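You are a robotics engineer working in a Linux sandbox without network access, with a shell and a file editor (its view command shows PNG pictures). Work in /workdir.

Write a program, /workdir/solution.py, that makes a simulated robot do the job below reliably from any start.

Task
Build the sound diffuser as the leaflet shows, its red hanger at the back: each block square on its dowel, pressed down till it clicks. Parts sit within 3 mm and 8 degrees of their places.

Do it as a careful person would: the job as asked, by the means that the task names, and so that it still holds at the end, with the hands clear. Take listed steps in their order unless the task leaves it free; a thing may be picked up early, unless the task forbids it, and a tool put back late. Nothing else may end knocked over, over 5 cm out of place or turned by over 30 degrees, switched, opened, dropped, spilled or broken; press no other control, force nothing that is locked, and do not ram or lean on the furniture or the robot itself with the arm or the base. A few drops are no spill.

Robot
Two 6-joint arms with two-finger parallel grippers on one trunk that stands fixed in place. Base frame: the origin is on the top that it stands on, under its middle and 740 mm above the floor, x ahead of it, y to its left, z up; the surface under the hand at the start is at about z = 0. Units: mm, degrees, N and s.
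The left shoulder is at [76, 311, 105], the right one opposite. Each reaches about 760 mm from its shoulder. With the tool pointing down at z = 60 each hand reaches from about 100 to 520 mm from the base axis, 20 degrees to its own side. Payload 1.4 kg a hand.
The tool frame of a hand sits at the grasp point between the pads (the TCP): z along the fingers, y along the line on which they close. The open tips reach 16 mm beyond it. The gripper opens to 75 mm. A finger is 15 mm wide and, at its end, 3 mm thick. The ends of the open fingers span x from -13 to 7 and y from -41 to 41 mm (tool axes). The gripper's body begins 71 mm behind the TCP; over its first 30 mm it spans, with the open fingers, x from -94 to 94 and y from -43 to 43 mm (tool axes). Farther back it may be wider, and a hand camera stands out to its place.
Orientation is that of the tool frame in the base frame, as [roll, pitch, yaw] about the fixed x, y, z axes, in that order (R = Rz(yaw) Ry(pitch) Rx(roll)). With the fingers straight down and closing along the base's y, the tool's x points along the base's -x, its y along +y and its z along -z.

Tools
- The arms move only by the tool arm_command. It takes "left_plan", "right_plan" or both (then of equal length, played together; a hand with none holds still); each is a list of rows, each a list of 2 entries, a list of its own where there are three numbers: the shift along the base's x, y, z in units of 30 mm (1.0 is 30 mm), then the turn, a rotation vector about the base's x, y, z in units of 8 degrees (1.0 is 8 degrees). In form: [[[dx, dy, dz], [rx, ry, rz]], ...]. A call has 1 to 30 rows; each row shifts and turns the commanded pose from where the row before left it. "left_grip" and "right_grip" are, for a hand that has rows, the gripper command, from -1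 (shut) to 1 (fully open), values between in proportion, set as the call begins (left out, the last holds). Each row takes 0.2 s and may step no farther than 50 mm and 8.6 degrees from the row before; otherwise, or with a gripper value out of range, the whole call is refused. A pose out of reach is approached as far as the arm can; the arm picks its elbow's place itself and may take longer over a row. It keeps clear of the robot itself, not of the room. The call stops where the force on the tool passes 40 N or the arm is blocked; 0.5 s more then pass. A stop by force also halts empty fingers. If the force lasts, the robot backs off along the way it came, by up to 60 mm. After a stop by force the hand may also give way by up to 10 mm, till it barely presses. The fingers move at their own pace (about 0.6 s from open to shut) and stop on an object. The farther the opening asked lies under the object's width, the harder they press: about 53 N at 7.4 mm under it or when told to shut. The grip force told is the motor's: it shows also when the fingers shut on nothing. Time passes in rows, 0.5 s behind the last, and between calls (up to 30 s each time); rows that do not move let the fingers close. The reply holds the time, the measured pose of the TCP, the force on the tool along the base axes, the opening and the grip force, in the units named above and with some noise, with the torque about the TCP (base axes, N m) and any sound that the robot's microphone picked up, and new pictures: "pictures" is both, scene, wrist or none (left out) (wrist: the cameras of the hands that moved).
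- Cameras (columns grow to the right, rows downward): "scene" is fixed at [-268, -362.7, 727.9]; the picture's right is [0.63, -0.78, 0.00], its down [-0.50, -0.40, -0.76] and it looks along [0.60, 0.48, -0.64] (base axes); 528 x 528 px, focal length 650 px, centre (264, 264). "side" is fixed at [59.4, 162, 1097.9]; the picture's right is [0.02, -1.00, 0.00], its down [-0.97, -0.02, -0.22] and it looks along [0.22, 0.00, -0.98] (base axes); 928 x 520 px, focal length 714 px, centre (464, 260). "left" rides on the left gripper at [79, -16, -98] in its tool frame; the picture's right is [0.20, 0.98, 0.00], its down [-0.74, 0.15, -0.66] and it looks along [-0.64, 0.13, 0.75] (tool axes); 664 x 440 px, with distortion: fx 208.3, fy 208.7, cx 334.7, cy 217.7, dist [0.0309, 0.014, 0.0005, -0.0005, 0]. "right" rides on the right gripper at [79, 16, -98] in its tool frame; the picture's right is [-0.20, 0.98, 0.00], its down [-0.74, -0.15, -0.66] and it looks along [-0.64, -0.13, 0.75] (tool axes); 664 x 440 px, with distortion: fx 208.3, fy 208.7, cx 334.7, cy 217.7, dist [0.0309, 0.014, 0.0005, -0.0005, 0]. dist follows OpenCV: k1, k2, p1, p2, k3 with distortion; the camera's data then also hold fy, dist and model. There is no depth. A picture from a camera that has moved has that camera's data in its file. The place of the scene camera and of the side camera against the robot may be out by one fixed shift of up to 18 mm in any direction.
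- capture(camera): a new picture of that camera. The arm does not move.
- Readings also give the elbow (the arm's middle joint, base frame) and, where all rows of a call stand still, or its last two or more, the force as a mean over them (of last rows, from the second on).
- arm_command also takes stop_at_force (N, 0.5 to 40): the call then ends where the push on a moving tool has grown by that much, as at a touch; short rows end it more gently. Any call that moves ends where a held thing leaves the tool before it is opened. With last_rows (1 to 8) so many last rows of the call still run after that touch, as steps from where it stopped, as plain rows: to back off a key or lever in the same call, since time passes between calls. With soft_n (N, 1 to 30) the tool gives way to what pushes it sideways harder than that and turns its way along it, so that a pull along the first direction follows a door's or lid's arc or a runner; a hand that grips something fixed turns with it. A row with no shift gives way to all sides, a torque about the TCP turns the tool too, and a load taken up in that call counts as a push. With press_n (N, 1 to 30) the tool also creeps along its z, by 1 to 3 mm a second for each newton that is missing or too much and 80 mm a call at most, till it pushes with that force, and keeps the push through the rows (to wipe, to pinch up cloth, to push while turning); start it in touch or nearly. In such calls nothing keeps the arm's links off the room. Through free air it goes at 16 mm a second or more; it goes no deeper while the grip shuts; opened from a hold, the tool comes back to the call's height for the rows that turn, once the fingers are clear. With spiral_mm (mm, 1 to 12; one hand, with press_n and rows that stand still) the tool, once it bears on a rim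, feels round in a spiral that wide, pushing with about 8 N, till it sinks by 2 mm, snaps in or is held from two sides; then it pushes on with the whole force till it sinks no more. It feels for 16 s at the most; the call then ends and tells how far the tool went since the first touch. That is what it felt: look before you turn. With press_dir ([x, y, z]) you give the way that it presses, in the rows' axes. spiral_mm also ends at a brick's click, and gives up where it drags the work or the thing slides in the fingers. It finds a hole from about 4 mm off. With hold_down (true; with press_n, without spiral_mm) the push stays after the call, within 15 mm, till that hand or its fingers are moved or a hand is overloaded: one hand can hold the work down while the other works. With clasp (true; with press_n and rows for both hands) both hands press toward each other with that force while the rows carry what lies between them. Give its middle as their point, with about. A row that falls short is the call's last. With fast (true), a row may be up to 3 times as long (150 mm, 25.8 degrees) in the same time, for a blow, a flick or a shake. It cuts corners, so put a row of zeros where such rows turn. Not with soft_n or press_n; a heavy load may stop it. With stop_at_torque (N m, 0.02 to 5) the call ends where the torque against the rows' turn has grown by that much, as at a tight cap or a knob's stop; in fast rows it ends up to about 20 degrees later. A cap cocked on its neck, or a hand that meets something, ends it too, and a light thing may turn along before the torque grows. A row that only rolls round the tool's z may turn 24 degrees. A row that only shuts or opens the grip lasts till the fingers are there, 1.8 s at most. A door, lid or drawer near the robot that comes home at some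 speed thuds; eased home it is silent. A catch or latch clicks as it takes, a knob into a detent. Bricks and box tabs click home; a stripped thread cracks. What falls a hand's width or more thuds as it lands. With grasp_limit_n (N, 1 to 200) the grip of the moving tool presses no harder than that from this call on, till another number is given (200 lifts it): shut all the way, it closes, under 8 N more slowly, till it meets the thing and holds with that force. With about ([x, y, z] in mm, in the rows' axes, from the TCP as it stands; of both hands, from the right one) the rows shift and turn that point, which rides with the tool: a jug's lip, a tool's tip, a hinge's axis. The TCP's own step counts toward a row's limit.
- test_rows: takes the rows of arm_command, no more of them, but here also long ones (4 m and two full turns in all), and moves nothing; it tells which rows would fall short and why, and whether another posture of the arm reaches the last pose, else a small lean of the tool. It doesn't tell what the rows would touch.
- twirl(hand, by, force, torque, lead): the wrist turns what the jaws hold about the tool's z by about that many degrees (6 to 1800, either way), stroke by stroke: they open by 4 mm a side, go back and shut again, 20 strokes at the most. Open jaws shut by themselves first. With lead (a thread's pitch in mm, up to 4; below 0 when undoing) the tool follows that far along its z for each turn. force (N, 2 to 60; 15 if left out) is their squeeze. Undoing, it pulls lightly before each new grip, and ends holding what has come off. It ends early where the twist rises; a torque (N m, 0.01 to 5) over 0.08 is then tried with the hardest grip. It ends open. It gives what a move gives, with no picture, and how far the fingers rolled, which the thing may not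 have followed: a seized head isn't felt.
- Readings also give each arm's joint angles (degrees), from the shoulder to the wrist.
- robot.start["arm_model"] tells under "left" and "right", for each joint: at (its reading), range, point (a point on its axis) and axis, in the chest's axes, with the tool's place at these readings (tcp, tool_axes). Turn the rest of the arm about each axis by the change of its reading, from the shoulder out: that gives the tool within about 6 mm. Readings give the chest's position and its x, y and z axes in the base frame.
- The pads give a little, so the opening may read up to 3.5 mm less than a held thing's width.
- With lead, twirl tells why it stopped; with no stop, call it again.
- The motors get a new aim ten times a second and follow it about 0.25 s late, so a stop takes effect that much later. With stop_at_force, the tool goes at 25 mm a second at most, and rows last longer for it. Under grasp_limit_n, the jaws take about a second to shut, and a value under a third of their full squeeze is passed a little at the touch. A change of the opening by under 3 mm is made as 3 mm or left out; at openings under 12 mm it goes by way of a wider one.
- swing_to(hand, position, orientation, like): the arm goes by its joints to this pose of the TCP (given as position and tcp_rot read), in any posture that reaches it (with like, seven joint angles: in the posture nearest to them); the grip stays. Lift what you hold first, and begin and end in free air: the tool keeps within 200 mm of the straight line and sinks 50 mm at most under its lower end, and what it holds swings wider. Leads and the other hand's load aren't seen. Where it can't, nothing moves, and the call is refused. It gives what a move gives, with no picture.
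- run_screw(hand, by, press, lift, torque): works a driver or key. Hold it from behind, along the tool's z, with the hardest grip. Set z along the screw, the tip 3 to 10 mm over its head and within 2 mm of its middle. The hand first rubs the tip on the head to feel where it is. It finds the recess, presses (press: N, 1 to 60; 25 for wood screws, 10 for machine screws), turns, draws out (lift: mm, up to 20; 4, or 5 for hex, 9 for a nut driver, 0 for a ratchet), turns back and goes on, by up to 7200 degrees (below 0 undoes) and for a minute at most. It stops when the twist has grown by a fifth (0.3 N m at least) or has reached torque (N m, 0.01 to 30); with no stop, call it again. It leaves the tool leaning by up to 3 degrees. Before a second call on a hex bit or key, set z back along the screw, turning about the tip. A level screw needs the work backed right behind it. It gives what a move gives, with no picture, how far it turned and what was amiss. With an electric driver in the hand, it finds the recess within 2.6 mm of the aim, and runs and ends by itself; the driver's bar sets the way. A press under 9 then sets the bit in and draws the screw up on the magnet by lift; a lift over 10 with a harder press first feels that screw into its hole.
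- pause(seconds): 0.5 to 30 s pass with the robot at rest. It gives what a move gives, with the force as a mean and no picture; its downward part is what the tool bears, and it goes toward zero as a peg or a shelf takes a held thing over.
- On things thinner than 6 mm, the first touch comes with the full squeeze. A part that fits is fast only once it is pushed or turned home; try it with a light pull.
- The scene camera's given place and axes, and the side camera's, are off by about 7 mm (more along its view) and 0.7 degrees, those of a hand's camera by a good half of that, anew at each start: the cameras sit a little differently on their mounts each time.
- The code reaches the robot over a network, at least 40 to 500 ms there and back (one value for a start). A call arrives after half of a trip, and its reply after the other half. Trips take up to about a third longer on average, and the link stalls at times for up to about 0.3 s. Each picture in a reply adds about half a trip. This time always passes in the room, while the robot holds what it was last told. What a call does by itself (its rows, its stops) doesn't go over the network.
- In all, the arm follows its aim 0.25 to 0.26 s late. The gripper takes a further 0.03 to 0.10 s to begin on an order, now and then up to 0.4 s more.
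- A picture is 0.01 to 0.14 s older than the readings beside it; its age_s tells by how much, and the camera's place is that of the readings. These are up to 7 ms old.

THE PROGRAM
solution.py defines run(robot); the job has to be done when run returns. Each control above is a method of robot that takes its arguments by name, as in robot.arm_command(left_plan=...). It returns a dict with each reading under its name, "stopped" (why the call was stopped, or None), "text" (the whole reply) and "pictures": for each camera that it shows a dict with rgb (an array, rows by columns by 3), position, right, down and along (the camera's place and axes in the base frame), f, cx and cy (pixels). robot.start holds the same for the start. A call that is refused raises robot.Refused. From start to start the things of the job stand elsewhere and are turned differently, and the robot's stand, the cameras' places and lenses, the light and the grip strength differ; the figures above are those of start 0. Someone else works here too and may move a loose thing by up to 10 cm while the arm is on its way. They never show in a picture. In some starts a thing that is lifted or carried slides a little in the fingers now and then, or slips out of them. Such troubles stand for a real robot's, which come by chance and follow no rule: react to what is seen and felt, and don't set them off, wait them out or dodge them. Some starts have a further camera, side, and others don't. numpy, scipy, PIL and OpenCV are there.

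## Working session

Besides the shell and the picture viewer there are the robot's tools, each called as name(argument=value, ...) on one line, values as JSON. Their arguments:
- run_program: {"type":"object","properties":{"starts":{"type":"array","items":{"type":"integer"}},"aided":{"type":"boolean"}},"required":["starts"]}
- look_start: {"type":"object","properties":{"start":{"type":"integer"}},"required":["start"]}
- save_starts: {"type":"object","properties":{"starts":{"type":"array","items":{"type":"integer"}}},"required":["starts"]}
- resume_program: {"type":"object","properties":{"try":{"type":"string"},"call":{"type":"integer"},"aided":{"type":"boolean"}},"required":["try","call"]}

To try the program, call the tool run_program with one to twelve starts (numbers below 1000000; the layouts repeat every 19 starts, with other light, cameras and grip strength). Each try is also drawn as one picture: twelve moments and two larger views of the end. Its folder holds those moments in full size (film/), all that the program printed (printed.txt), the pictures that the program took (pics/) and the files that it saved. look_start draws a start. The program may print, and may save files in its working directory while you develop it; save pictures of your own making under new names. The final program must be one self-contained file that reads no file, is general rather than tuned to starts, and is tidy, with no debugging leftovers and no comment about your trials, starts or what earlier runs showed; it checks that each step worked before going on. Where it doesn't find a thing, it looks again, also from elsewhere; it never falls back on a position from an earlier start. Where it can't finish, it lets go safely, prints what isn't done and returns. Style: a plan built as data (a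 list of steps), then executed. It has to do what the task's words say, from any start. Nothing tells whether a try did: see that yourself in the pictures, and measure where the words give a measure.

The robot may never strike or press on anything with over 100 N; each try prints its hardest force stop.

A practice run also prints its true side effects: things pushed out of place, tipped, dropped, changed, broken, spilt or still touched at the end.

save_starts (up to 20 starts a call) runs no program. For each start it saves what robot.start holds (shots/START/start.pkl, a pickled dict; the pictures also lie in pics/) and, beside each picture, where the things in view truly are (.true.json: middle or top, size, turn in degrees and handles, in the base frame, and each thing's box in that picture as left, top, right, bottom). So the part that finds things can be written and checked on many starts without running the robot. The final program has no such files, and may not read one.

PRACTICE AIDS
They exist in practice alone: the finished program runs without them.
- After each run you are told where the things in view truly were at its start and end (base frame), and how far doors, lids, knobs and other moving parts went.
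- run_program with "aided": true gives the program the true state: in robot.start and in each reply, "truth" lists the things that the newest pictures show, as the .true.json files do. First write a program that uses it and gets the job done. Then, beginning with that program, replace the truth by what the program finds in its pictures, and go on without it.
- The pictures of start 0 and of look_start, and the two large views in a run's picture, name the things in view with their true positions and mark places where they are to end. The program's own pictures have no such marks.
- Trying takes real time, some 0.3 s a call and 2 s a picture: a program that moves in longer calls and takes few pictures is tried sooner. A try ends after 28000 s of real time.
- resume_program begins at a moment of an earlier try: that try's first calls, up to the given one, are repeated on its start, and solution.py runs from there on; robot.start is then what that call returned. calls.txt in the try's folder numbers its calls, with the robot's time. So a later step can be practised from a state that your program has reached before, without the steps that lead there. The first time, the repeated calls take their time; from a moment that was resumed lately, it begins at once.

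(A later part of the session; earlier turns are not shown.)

```bash
cd /workdir; cat src/4_blocks.py; cat devwrap.py; cat stuck.py; cat t65.py; cat tmp/edit_builder.py; cat odd.sh seg.sh brief.sh
```

```text
# ------------------------------------------------------------------------------ finding the blocks

TRAY_TOP = 6.0


class Search:
    """Rates poses of a block by how well its outline fits what no known block accounts for."""

    def __init__(self, world, views, colour):
        self.views, self.colour, self.maps, self.rng = views, colour, [], world.rng
        for view in views:
            own, table, paper, wood = (view.shows[m] / np.float32(255) for m in (colour, "table", "paper", "wood"))
            unknown, nearness = own.copy(), np.float32(view.clear == 0) / 40
            for block in world.blocks:
                pose = world.block_pose(block, view)
                if pose is None:
                    continue
                corners = apply(inv(view.pose) @ pose, CORNERS * (block_half(block.colour) + 2))
                if corners[:, 2].min() > 10:
                    mask = np.zeros(own.shape, np.uint8)
                    fill(mask, view.pixels(corners))
                    nearness = np.maximum(nearness, mask / np.float32(norm(corners.mean(0)) + 20))
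                    unknown *= 1 - mask * (block.colour == colour)
            ground = table + paper + wood * (0.3 if colour == "cream" else 1)
            self.maps.append(cv2.GaussianBlur(shares(np.dstack([unknown, own, ground, 1 - 40 * nearness])), (0, 0), 1.2))

    def rate(self, poses, depth):
        if len(poses) > 2000:
            return np.concatenate([self.rate(part, depth) for part in np.array_split(poses, 2)])
        edges = block_edges(self.colour, 4 * depth + 2).astype(np.float32)
        first, second = edges[:, 3:6], edges[:, 6:9]
        total, seen = np.zeros(len(poses)), np.zeros(len(poses))
        for view, maps in zip(self.views, self.maps):
            distance = norm(poses[:, :3, 3] - view.pose[:3, 3])
            weight = np.exp(-(distance / 430) ** 4)
            eye = apply(inv(poses), view.pose[None, :3, 3])[:, 0]
            outline = (eye @ first.T > (edges[:, :3] * first).sum(1)) != (eye @ second.T > (edges[:, :3] * second).sum(1))
            outline &= (weight > 0.05)[:, None]
            if not outline.any():
                continue
            to_camera = (inv(view.pose) @ poses).astype(np.float32)
            inner, outer = (sample(maps, view.pixels(apply(to_camera, edges[:, :3] + s * depth * (first + second))[outline]))
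                            for s in (-1, 1))
            rows = np.nonzero(outline)[0]
            clear = (inner[:, 3] > 1 - 40 / distance[rows]) & (outer[:, 3] > 0.5)
            weight = weight * 2 / len(edges)
            total += weight * np.bincount(rows, clear * (inner[:, 0] * (1 - outer[:, 1]) - inner[:, 2]), len(poses))
            seen += weight * np.bincount(rows, clear, len(poses))
        return total / (seen + 0.15) - 0.15 * (self.colour == "cream") * (abs(poses[:, 2, 2]) < 0.7)

    def places(self, room, level, least):
        """Points at this level over the table where the views agree on the colour, the leaflet's drawings aside."""
        allowed = (room.to_leaflet > 8) & (room.to_edge > 6)
        points = room.grid[allowed] + Z * level
        shown = sum(sample(maps, view.project(points)) * view.sees(points)[:, None]
                    * np.exp(-(norm(points - view.pose[:3, 3])[:, None] / 430) ** 4)
                    for view, maps in zip(self.views, self.maps))
        share = np.zeros(allowed.shape, np.float32)
        share[allowed] = shown[:, 0] / (shown[:, 0] + shown[:, 2] + 0.1 + 0.3 * (shown[:, 3] - shown[:, :3:2].sum(1)).clip(0))
        return points[cv2.blur(share, (5, 5))[allowed] > least]

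    def ranked(self, poses):
        return poses[np.argsort(-self.rate(poses, 5.0))] if len(poses) else poses

    def resting(self, room):
        """Standing and lying poses, the likeliest first."""
        ways = ((HEIGHT[self.colour], spin(2, np.arange(0, 90, 15))), (WIDTH, spin(2, np.arange(0, 180, 12)) @ spin(1, 90)))
        return self.ranked(np.concatenate([rigid(self.places(room, (height + TRAY_TOP) / 2, 0.5)[::2, None], turns).reshape(-1, 4, 4)
                                           for height, turns in ways]))

    def tumbled(self, room, count=12000):
        """Poses at any slant, on an edge or on top of other things, the likeliest first."""
        points = np.concatenate([self.places(room, level, 0.6) for level in range(20, 130, 8)])
        if not len(points):
            return np.zeros((0, 4, 4))
        return self.ranked(rigid(self.rng.choice(points, count), Rotation.random(count, self.rng).as_matrix()))

    def refine(self, pose, doubt):
        centre, mean, shape = pose[:3, 3], np.zeros(6), np.diag(np.square(doubt))
        for depth in (5.0, 4.0, 3.0, 3.0, 3.0):
            draws = self.rng.multivariate_normal(mean, shape, 160)
            best = draws[np.argsort(-self.rate(about(draws, centre) @ pose, depth))[:16]]
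            mean, shape = best.mean(0), 0.3 * shape + 0.7 * np.cov(best.T)
        return about(mean, centre) @ pose

    def best(self, room, poses):
        """The score and the pose of the best of these poses; those that sink into things or lack support count less."""
        if not len(poses):
            return 0.0, None
        poses = np.array(poses)
        points = apply(poses, block_edges(self.colour)[:, :3])
        touch = np.min([box_distance(points, *box).min(1) for box in room.obstacles(lost=False)], 0)
        level, slant = points[..., 2].min(1), np.degrees(np.arccos(np.minimum(abs(poses[:, 2, :3]).max(1), 1)))
        loose = np.minimum(touch - 8, np.maximum(2 * slant - 20, level - 12))
        scores = self.rate(poses, 3.0) - 0.02 * (np.clip(loose, 0, 12) + np.maximum(-4 - np.minimum(touch, level), 0))
        return scores.max(), poses[scores.argmax()]


def overlap(pose, colour, others):
    """Which of the other blocks' poses reach well into this block."""
    inside = np.array([[0, 0, z] for z in np.linspace(-1, 1, 5)]) * (block_half(colour)[2] - 15)
    return box_distance(apply(others, inside), pose, block_half(colour)).min(1) < 9


def support(views, pose, colour):
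    """The height of what a block rests on, the table or a tray, and the doubt of it."""
    around = apply(pose, CORNERS * (block_half(colour) + 4)) * (1, 1, 0)
    table, wood = (sum(sample(v.shows[m], v.project(around)) * v.sees(around) * (norm(around - v.pose[:3, 3]) < 450)
                       for v in views) for m in ("table", "wood"))
    if (table > 2 * wood).all():
        return 0.0, 0.4
    if (wood > 2 * table).all():
        return TRAY_TOP, 0.7
    return TRAY_TOP / 2, 3.0


def squared(pose, axis):
    """The pose turned the least that lays one of its own axes along this one."""
    own = pose[:3, abs(axis @ pose[:3, :3]).argmax()]
    own = own * np.sign(own @ axis)
    return rigid(pose[:3, 3], turn(np.degrees(np.cross(own, axis))) @ pose[:3, :3])


def upright(pose):
    """A block that stands is taken to have its hole below, until a picture shows otherwise."""
    return pose @ rigid(R=spin(0, 180 * (pose[2, 2] < -0.5)))


def rivals(pose, colour):
    """The pose, and for a block that is nearly a cube the other ways of resting that look much like it."""
    turns = rigid(R=[np.eye(3), spin(0, 90), spin(1, 90)])
    return pose @ turns[:3 if abs(HEIGHT[colour] - WIDTH) <= 10 else 1]


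def review(world, view, block):
    """Fits a block afresh to a close view in each way that it may rest, and takes a clearly better fit."""
    before, half = world.state(), block_half(block.colour)
    level = np.clip(block.pose[2, 3] - abs(block.pose[2, :3]) @ half, 0, TRAY_TOP)
    fits = [(1.2 * world.closeness(view, block), before, block.sure)]
    for other, pose in enumerate(rivals(squared(block.pose, Z), block.colour)):
        pose[2, 3] = abs(pose[2, :3]) @ half + level
        world.reset(block, upright(pose) if other else pose, [4, 4, 1, 0.5, 0.5, 4])
        world.absorb(view, world.near(view) + [world.panel], [block])
        if world.agreement(view, block)[1] > 0.8:
            fits.append((world.closeness(view, block) * (1 if other else 1.1), world.state(), 0.0 if other else block.sure))
        world.restore(before)
    _, state, block.sure = max(fits, key=lambda fit: fit[0])
    world.restore(state)
    world.place_view(view)


def detect_blocks(room, views):
    """Gives rough poses to missing blocks that the views show; returns those blocks."""
    world, found = room.world, []
    for colour in HEIGHT:
        missing = [b for b in world.missing() if b.colour == colour]
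        guesses = Search(world, views, colour).resting(room) if missing else ()
        for block in missing:
            search = Search(world, views, colour)
            score, pose = search.best(room, [search.refine(rival, [4, 4, 2, 0.01, 0.01, 8])
                                             for guess in search.ranked(guesses[:600])[:1] for rival in rivals(guess, colour)])
            slanted = (0.0, None)
            if block.last is not None or score < 0.3:
                _, rough = search.best(room, [search.refine(guess, [5, 5, 6, 14, 14, 14]) for guess in search.tumbled(room)[:8]])
                if rough is not None:
                    slanted = search.best(room, [search.refine(rival, [3, 3, 4, 6, 6, 6]) for rival in rivals(rough, colour)])
            if slanted[0] > max(score + 0.06, 0.4):
                pose, doubt = slanted[1], [4, 4, 4, 5, 5, 5]
            elif score > 0.3:
                level, unsure = support(views, pose, colour)
                pose[2, 3], doubt = abs(pose[2, :3]) @ block_half(colour) + level, [5, 5, unsure, unsure, unsure, 6]
            else:
                break
            world.reset(block, upright(pose), doubt)
            block.sure = 0.0
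            found.append(block)
            guesses = guesses[~overlap(pose, colour, guesses)]
    return found
# dev instrumentation: appended after core for development runs
import sys,time,pickle,functools
sys.path.insert(0,'/workdir')
from devlog import Log
np.set_printoptions(precision=1,suppress=True,linewidth=220)
_f=None;_robot=None;_B=None
def dlog(*a):
    print(f'[{_robot.n}]',*a,file=_f,flush=True)
def _d(x):
    if isinstance(x,Thing):
        p=x.pose;return f"{x.colour}#{(x.span.start-54)//6}"+('' if p is None else f"{'(hand)' if x.hand else '|' if p[2,2]>.7 else '_'}{p[:3,3]}s{x.sure:.1f}")
    if isinstance(x,Arm):return x.hand
    if isinstance(x,np.ndarray) and x.shape==(4,4):return f"T{x[:3,3]}t{np.degrees(np.arctan2(-x[2,0],-x[2,2])):.0f}y{heading(x@rigid(R=spin(1,180))):.0f}"
    if isinstance(x,(list,tuple)):return '('+' '.join(_d(i) for i in x)+')' if len(x)<7 else f'<{len(x)}>'
    if isinstance(x,(View,Journey)) or callable(x):return ''
    return str(x)[:40]
def _trace(cls,name):
    f=getattr(cls,name)
    @functools.wraps(f)
    def g(self,*a,**k):
        dlog(name,*map(_d,a))
        try:r=f(self,*a,**k)
        except Trouble as e:raise
        if r is False and name in('pick','insert','put_down','lower'):dlog('  !!',name,'-> False')
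        return r
    setattr(cls,name,g)
for n in 'turn_panel pick put_down insert press_home recover regain search find lower'.split():_trace(Builder,n)
_obs=World.observe
def _observe(self,view,sought=()):
    was={t:t.pose for t in [self.panel]+self.blocks if t.pose is not None}
    gone=_obs(self,view,sought)
    s=''
    for t in dict.fromkeys([self.panel,*sought,*gone,*filter(None,[self.held(view.hand)])]):
        if t.pose is not None:
            c,sh=self.agreement(view,t);s+=f' {t.colour}:{c}/{sh:.2f}{gap(was[t],t.pose)}'
    dlog('    look',view.hand,s,'GONE '+' '.join(map(_d,gone)) if gone else '')
    _robot.note(state=(self.errors,[(t.colour,t.pose,t.hand,t.slot,t.sure) for t in [self.panel]+self.blocks]),n=_robot.n)
    return gone
World.observe=_observe
_cmd=Arm.command
def _command(self,*a,**k):
    r=_cmd(self,*a,**k);rp=self.reply;b=self.world.held(self.hand)
    F=np.array(rp[self.hand+'_wrist_force']);s=''
    fr=sys._getframe(1)
    names=[]
    while fr:names.append(fr.f_code.co_name);fr=fr.f_back
    if b and 'insert' in names and 'hover' not in names and self.world.panel.pose is not None:
        P=inv(self.world.panel.pose)@self.pose@b.pose;ft=apply(P,-Z*HEIGHT[b.colour]/2);sl=min(SLOTS,key=lambda s:norm(slot_place(s)-ft))
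        s=f" foot{ft-slot_place(sl)-Z*FLOOR} lean{np.degrees(P[:2,2])} yaw{wrap(heading(P),90):.1f}"
    if s or self.stop or rp.get('heard') or norm(F)>9:dlog('      cmd',[n for n in names if n not in('follow','glide','g','nudge','_command2')][0],s,'F',F,'w',self.width,rp.get('heard') or '',(self.stop or '')[:150])
    return r
Arm.command=_command
_snd=Arm.send
def _send(self,rows,**k):
    z=self.pose[2,3];r=_snd(self,rows,**k)
    if 'press_n' in k or 'stop_at_force' in k:dlog('  !! SPIRAL' if 'press_n' in k else '  !! RESYNC','dz',round(self.pose[2,3]-z,1),self.reply[self.hand+'_wrist_force'],self.reply.get('heard') or '',self.stop,[l for l in self.reply['text'].split('\n') if 'first touch' in l])
    return r
Arm.send=_send
import json
_opt=json.load(open('/workdir/tmp/dev.json'));_rng=np.random.default_rng(_opt.get('seed',0))
_cmd2=Arm.command
def _command2(self,aims=(),rest=2,width=None):
    fr=sys._getframe(2);b=self.world.held(self.hand)
    if b and b.colour in _opt.get('colours',HEIGHT) and fr.f_code.co_name=='travel' and len(aims)>6 and _rng.random()<_opt.get('drop',0):
        k=int(_rng.uniform(_opt.get('from',.2),1)*(len(aims)-2));dlog('  !! TEST DROP',_d(b))
        _cmd2(self,aims[:k],0) if k else None;_cmd2(self,aims[k:k+3],1,60);_cmd2(self,(),4,0);self.stop='left the tool';return False
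    return _cmd2(self,aims,rest,width)
Arm.command=_command2
_print=print
def print(*a,**k):
    _print(*a,**k)
    if 'file' not in k and _f:
        e=sys.exc_info()[1]
        if not isinstance(e,Trouble):dlog('  SAY',*a)
        if e is not None and not isinstance(e,Trouble):
            import traceback;dlog(traceback.format_exc())
_rec=Builder.recover
_ti=Trouble.__init__
def _tinit(self,*a):_ti(self,*a);dlog('  !! TROUBLE',*a)
Trouble.__init__=_tinit
_slide=slide_seen
def slide_seen(view,mount,pose,colour):
    r=_slide(view,mount,pose,colour)
    if r is not None:dlog('  SLID',gap(pose,r))
    return r
_init=Builder.__init__
def _i(self,robot):
    global _B;_B=self;_init(self,robot)
Builder.__init__=_i
_run=run
def run(robot):
    global _f,_robot,_rng
    _rng=np.random.default_rng(_opt.get('seed',0)+int(abs(sum(robot.start['left_position'])*10)))
    _f=open('trace.txt','w');_robot=Log(robot);t=time.process_time()
    try:_run(_robot)
    finally:
        w=_B.world
        print('calls',_robot.n,'cpu',round(time.process_time()-t),'seated',len(w.seated()),'home',sum(b.home for b in w.blocks),'heading',None if w.panel.pose is None else round(heading(w.panel.pose),1))
from show import *
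def rebuild(d,at=None,n=60):
    R=Run('runs/'+d);ks=[k for k in sorted(R.states) if at is None or k<=at];w=R.world(ks[-1]);room=Room(w)
    caps=[i for i,c in enumerate(R.calls) if c[0]=='capture' and (at is None or i<=at)]
    for k in caps[:16]:room.learn(R.view(k,R.world(ks[0])))
    later=[k for k in ks if k in caps]
    for k in later[::max(1,len(later)//n)]:room.learn(R.view(k))
    for b in w.blocks:
        if b.hand:b.hand=None;b.pose=None;b.slot=next(s for s in SLOTS if s not in w.seated() and LEAFLET[s[0]][s[1]]==b.colour)
    return R,w,room
if __name__=='__main__':
    out={}
    for d,at in (('023_start1',None),('023_start3',None),('023_start10',None),('023_start12',1433)):
        R,w,room=rebuild(d,at);out[d]=room
    pickle.dump(out,open('tmp/stuck.pkl','wb'))
from dv import *
S=pickle.load(open('tmp/stuck.pkl','rb'))
for d,room in S.items():
    w=room.world
    b=[b for b in w.loose() if b.colour==('blue' if d=='023_start3' else 'brown') and b.pose[1,3]<500][0]
    holds,hc=grasps(b.colour);print(d,b.pose[:3,3],b.pose[2,:3].round(2).tolist(),'leaflet',sample(room.to_leaflet,cells(b.pose[None,:3,3])))
    for hand in HANDS:
        T=((b.pose@QUARTERS)[:,None]@holds[None]).reshape(-1,4,4);ok=(T[:,2,2]<-.3)&(abs(T[:,2,1])<.75);T=T[ok]
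        sp=np.minimum(leeway(w,hand,T)-3,leeway(w,hand,raised(T,30))-1.5);T2=T[sp>0]
        c=room.clearance(hand,T2,hand_balls(hand,RELEASE),b) if len(T2) else np.array([-99])
        c2=room.clearance(hand,T2,hand_balls(hand,46),b,walls=30) if len(T2) else np.array([-99])
        print('  ',hand,len(T),'reach',len(T2),'best spare',sp.max().round(1),'clear',np.sort(c)[-3:],'narrow/no walls',np.sort(c2)[-3:])
    J=Journey(room,b,b.pose[:3,3]);print('   pick',J.pick()[:2])
def sub(f,a,b,n=1):
    s=open(f).read();assert s.count(a)>=1,(f,a);assert n!=1 or s.count(a)==1,(f,a,s.count(a));open(f,'w').write(s.replace(a,b))
def between(f,a,z,new):
    s=open(f).read();i=s.index(a);j=s.index(z,i);open(f,'w').write(s[:i]+new+s[j:])
#!/bin/bash
# only what went amiss, for each run dir given
for d in "$@"; do echo "== $d $(grep -h '^calls' $d/printed.txt) picks $(grep -c '\] pick' $d/trace.txt) puts $(grep -c '\] put_down' $d/trace.txt)"; grep -E '!!|SAY|SLID|Error|regain|press_home|search' $d/trace.txt | grep -v "SAY calls" | sed -E 's/ +/ /g; s/T\[/[/; s/\[ /[/g' | cut -c1-130 | head -${N:-25}; done
#!/bin/bash
# seg.sh DIR lo hi [width]
awk -F'[][]' -v a=$2 -v b=$3 '$2>=a && $2<=b' $1/trace.txt | sed -E 's/ +/ /g; s/T\[/[/; s/\[ /[/g; s/ \]/]/g; s/-?0\. /0 /g' | cut -c1-${4:-170}
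#!/bin/bash
# short trace: actions and troubles only
grep -v -E "^\[[0-9]+\]       cmd|\] lower|     look " $1/trace.txt | sed -E 's/ +/ /g; s/T\[/[/; s/\[ /[/g' | cut -c1-${2:-150}
```

```bash
cd /workdir; cp -r src tmp/src_ctx8; head -40 runs/023_start10/trace.txt | sed -E 's/ +/ /g' | cut -c1-220; echo; grep -E "TROUBLE" runs/023_start4/trace.txt | cut -c1-120 | head -20; cat src/2_pictures.py | sed -n 1,140p
```

```text
[36] find <16>
[38] look right wood:98/0.78[-0.1 0.2 -0. 0. -0. 0. ] 
[44] cmd turn_panel F [-1.3 -1.5 0.5] w 0.0 stopped in row 28 (right hand): the held thing left the tool; the commanded pose is now the measured one
[44] !! TROUBLE the right arm was stopped: stopped in row 28 (right hand): the held thing left the tool; the commanded pose is now the measured one
[45] recover
[47] pick cream#5|[ 291.4 -238.5 20.8]s6.0 right T[ 291.5 -239.1 36.9]t10y97
[49] look right wood:121/0.26[ 1.7 4.5 0.1 0. 0. -0.5] cream:44/0.95[-0.4 -0.1 0. 0. 0. -0.4] 
[56] insert cream#5(hand)[ 1.8 0. 15.9]s6.0 (0 5)
[58] look right wood:87/0.79[-43.1 -1.2 -0. -0. -0. 25.7] blue:34/0.00[-0.2 0.2 -0. 0. 0. -0. ] cream:25/1.00[ 0.1 -0.1 -0.1 -0. 0.1 -0. ] GONE blue#9|[364.5 -61.5 41.6]s6.0
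[58] !! TROUBLE something isn't where it was
[58] recover
[60] regain
[60] search ([364.5 -61.5 0. ]) <9> 3
[62] look right wood:39/0.90[ 2.1 -3.8 -0. -0. -0. -0. ] cream:25/0.96[ 0.2 -0. 0. 0. -0.2 0. ] 
[64] look right wood:35/1.00[-0.6 -0.6 0. -0. -0. 0.1] cream:25/1.00[ 0. 0. -0.1 0. -0.1 0. ] 
[67] look right wood:86/0.94[-0.3 -0.8 0. 0. 0. 0. ] cream:25/0.96[-0.2 -0. 0. -0. 0.2 0. ] 
[67] find ( )
[67] insert cream#5(hand)[ 1.8 -0.2 15.7]s6.0 (1 4)
[69] look right wood:74/0.97[-0.5 0. -0.2 -0. 0. 0.1] blue:60/0.35[ 0. -0.1 -0. -0. 0. 0. ] cream:24/0.88[ 0.1 0. 0.1 0. -0.1 -0. ] GONE blue#9|[357.6 -87. 52. ]s2.3
[69] !! TROUBLE something isn't where it was
[69] recover
[71] regain
[71] search ([357.6 -87. 0. ]) <9> 3
[73] look right wood:29/1.00[ 0.2 -0. 0. 0. -0. 0. ] cream:24/1.00[ 0. -0. -0.1 0. -0.2 0. ] 
[75] look right wood:35/1.00[-0.1 0.3 0. -0. 0. -0. ] cream:25/0.88[-0.1 -0. 0. -0. -0.2 0. ] 
[78] look right wood:72/0.93[-0.1 -0.4 0. 0. 0. 0. ] cream:24/1.00[-0. -0. -0.1 0. 0.1 0. ] 
[78] find ( )
[78] insert cream#5(hand)[ 1.8 -0.1 15.6]s6.0 (0 5)
[80] look right wood:53/0.98[ 0.2 -0.1 -0. 0. 0. -0.1] cream:25/0.88[0. 0. 0.1 0. 0. 0. ] 
[81] cmd settle foot[ 0.6 -0. 25.2] lean[-0.2 -0.1] yaw-0.1 F [0.5 1.4 0.7] w 39.3 
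[82] look right wood:49/0.98[-0. 0. -0. 0. 0. -0.] cream:25/0.92[0. 0. 0.1 0. 0. 0. ] 
[82] lower right cream#5(hand)[ 1.8 -0.1 15.8]s6.0 (0 5)
[83] cmd sink foot[-0.3 0.9 21.2] lean[ 0.1 -0.1] yaw0.0 F [-0.5 0.2 1. ] w 39.3 
[84] cmd thread foot[-0.2 -0.2 19. ] lean[-0. 0.1] yaw-0.0 F [ 0.2 -0.3 0.5] w 39.3 
[85] cmd thread foot[ 1.2 1.9 17.3] lean[ 0.1 -0.2] yaw-0.3 F [0.8 0.7 0.9] w 39.3 
[86] cmd thread foot[-0.4 1.2 17.3] lean[ 0.1 -0.2] yaw-0.1 F [-0.2 0.1 -0.3] w 39.3 
[87] cmd thread foot[-0.3 0.5 10.6] lean[-0.3 0.6] yaw0.0 F [-0.3 -2.6 2.6] w 39.3 
[88] cmd sink foot[0. 0.7 5.4] lean[-0.1 0. ] yaw-0.0 F [0.6 1.3 0.3] w 39.3 
[89] cmd sink foot[-0.2 0.8 0.9] lean[ 0.1 -0.2] yaw-0.1 F [1.3 1.2 3.8] w 39.3 
[91] cmd push foot[ 3. 1.1 -2.4] lean[-0.2 -0.2] yaw-0.2 F [ 2.7 2.1 13.3] w 39.3 snap 

[394]   !! TROUBLE the fingers didn't close on the blue block
[414]   !! TROUBLE a block has slipped out of the right hand
[439]   !! TROUBLE a block has slipped out of the right hand
[456]   !! TROUBLE there is no clear way
[457]   !! TROUBLE there is no clear way
[458]   !! TROUBLE there is no clear way
[460]   !! TROUBLE there is no clear way
[461]   !! TROUBLE there is no clear way
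[462]   !! TROUBLE there is no clear way
[463]   !! TROUBLE there is no clear way
[464]   !! TROUBLE there is no clear way
[465]   !! TROUBLE there is no clear way
[466]   !! TROUBLE there is no clear way
[467]   !! TROUBLE there is no clear way
[468]   !! TROUBLE there is no clear way
[469]   !! TROUBLE there is no clear way
[470]   !! TROUBLE there is no clear way
[471]   !! TROUBLE there is no clear way
[471]   !! TROUBLE there is no clear way
[472]   !! TROUBLE there is no clear way
# ------------------------------------------------------------------------------------- pictures

# Each material's shades as Gaussians over log green, log red/green and log green/blue, taken
# against the table top: weight, mean, and the upper triangle of the inverse covariance's root.
SHADES = (
#SHADES
)
MATERIALS = tuple(dict.fromkeys(shade[0] for shade in SHADES))


def tones(rgb):
    r, g, b = cv2.split(np.log(cv2.GaussianBlur(rgb.astype(np.float32), (0, 0), 0.8) + 2))
    return np.dstack([g, r - g, g - b])


def table_tone(tone, before=None):
    """The tone of the lit table top, the least red of the bright and nearly grey things in view."""
    t = tone[:260:3, ::3].reshape(-1, 3)
    t = t[(t[:, 0] > 3.6) & (t[:, 1] > -0.25) & (t[:, 1] < 0.22) & (t[:, 2] > 0.02) & (t[:, 2] < 0.5)]
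    if before is not None:
        t = t[(abs(t[:, 1] - before[1]) < 0.07) & (abs(t[:, 0] - before[0]) < 0.7)]
        if len(t) < 1500:
            return before
    t = t[abs(t[:, 1] - np.percentile(t[:, 1], 25)) < 0.04]
    return np.median(t[t[:, 0] >= np.median(t[:, 0])], axis=0)


def shares(image):
    """An image of values from 0 to 1, packed into bytes."""
    return cv2.convertScaleAbs(np.float32(image), alpha=255)


def classify(tone):
    """For each material, how likely each pixel shows it."""
    odds = {name: 0 for name in MATERIALS}
    for name, weight, mean, root in SHADES:
        U = np.zeros((3, 3), np.float32)
        U[np.triu_indices(3)] = root
        d = cv2.transform(tone, np.c_[U, -U @ np.float32(mean)])
        odds[name] = odds[name] + weight * U.diagonal().prod() * (1 + cv2.transform(d * d, np.ones((1, 3))) / 8) ** -5.5
    total = sum(odds.values()) + 0.002
    return {name: shares(value / total) for name, value in odds.items()}


def sample(image, pixels):
    """The image's values at any array of pixel positions; 0 outside it."""
    flat = pixels.reshape(-1, 2)
    grid = np.zeros((len(flat) // 1000 + 1, 1000, 2), np.float32)
    grid.reshape(-1, 2)[:len(flat)] = flat
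    values = cv2.remap(image, grid, None, cv2.INTER_LINEAR) / np.float32(255 if image.dtype == np.uint8 else 1)
    return values.reshape((-1,) + image.shape[2:])[:len(flat)].reshape(pixels.shape[:-1] + image.shape[2:])


class View:
    """A picture from a hand's camera, with the joint readings and opening that go with it."""

    def __init__(self, picture, hand, q, width, white):
        self.hand, self.q, self.width = hand, q, width
        self.focal = np.float32([picture["f"], picture["fy"]])
        self.centre = np.float32([picture["cx"], picture["cy"]])
        self.lens = [float(k) for k in picture["dist"]]
        self.image = cv2.GaussianBlur(picture["rgb"].astype(np.float32), (0, 0), 0.6)
        tone = tones(picture["rgb"])
        self.white = table_tone(tone, white)
        self.shows = classify(tone - self.white)
        self.pose = self.clear = None
        self.blurs = {}

    def place(self, tool, mount):
        """Sets the camera's pose and masks out the gripper."""
        self.pose = tool @ mount
        mask = np.zeros(self.image.shape[:2], np.uint8)
        body = np.array([[x, y, z] for x in (12, -90) for y in (-50, 50) for z in (-66, -135)], float)
        for part in (*finger_points(self.width), body):
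            fill(mask, self.pixels(apply(inv(mount), part)))
        mask[[0, -1]] = mask[:, [0, -1]] = 1
        self.clear = shares(1 - cv2.dilate(mask, np.ones((7, 7), np.uint8)))

    def pixels(self, points):
        """Where points given in the camera's frame show."""
        k1, k2, p1, p2, k3 = self.lens
        depth = np.maximum(points[..., 2], 1)
        x, y = points[..., 0] / depth, points[..., 1] / depth
        r = np.minimum(x * x + y * y, 6)
        bent = np.stack([x * k + 2 * p1 * x * y + p2 * (r + 2 * x * x),
                         y * k + p1 * (r + 2 * y * y) + 2 * p2 * x * y], -1)
        return np.clip(bent * self.focal + self.centre, -3000, 3000)

    def project(self, points):
        return self.pixels((points - self.pose[:3, 3]) @ self.pose[:3, :3])

    def sees(self, points):
        return sample(self.clear, self.project(points)) > 0.99

    def blurred(self, material, sigma):
        key = material, 2 ** round(np.log2(max(sigma, 1)))
        if key not in self.blurs:
            self.blurs[key] = cv2.GaussianBlur(self.shows[material], (0, 0), key[1])
        return self.blurs[key]


def fill(mask, pixels):
    cv2.fillConvexPoly(mask, cv2.convexHull(np.round(pixels).astype(np.int32)), 1)


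# Edges are rows of: a point, the normals of the two faces that meet there, material, kind.
SOLID, BRIGHT = 0, 1  # the edge of a box; the border of a lit patch within the same material


def edge_rows(points, first, second, material, kind=SOLID):
    rows = np.zeros((len(points), 11))
    rows[:, :3], rows[:, 3:6], rows[:, 6:9], rows[:, 9:] = points, first, second, (MATERIALS.index(material), kind)
    return rows


def box_edges(half, material, spacing):
    rows = []
    for along, s, t in itertools.product(range(3), (-1, 1), (-1, 1)):
        d, first, second = np.roll(np.eye(3), -along, axis=0) * [[1], [s], [t]]
        count = max(2, round(2 * half[along] / spacing))
        steps = ((np.arange(count) + 0.5) / count * 2 - 1)[:, None]
        rows.append(edge_rows((first + second + d * steps) * half, first, second, material))
    return np.vstack(rows)


def moved_edges(T, edges):
    R = T[:3, :3]
    return np.hstack([apply(T, edges[:, :3]), edges[:, 3:6] @ R.T, edges[:, 6:9] @ R.T, edges[:, 9:]])


def block_half(colour):
    return np.array([WIDTH, WIDTH, HEIGHT[colour]]) / 2


@lru_cache(None)
def block_edges(colour, spacing=5.0):
    return box_edges(block_half(colour), colour, spacing)
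```

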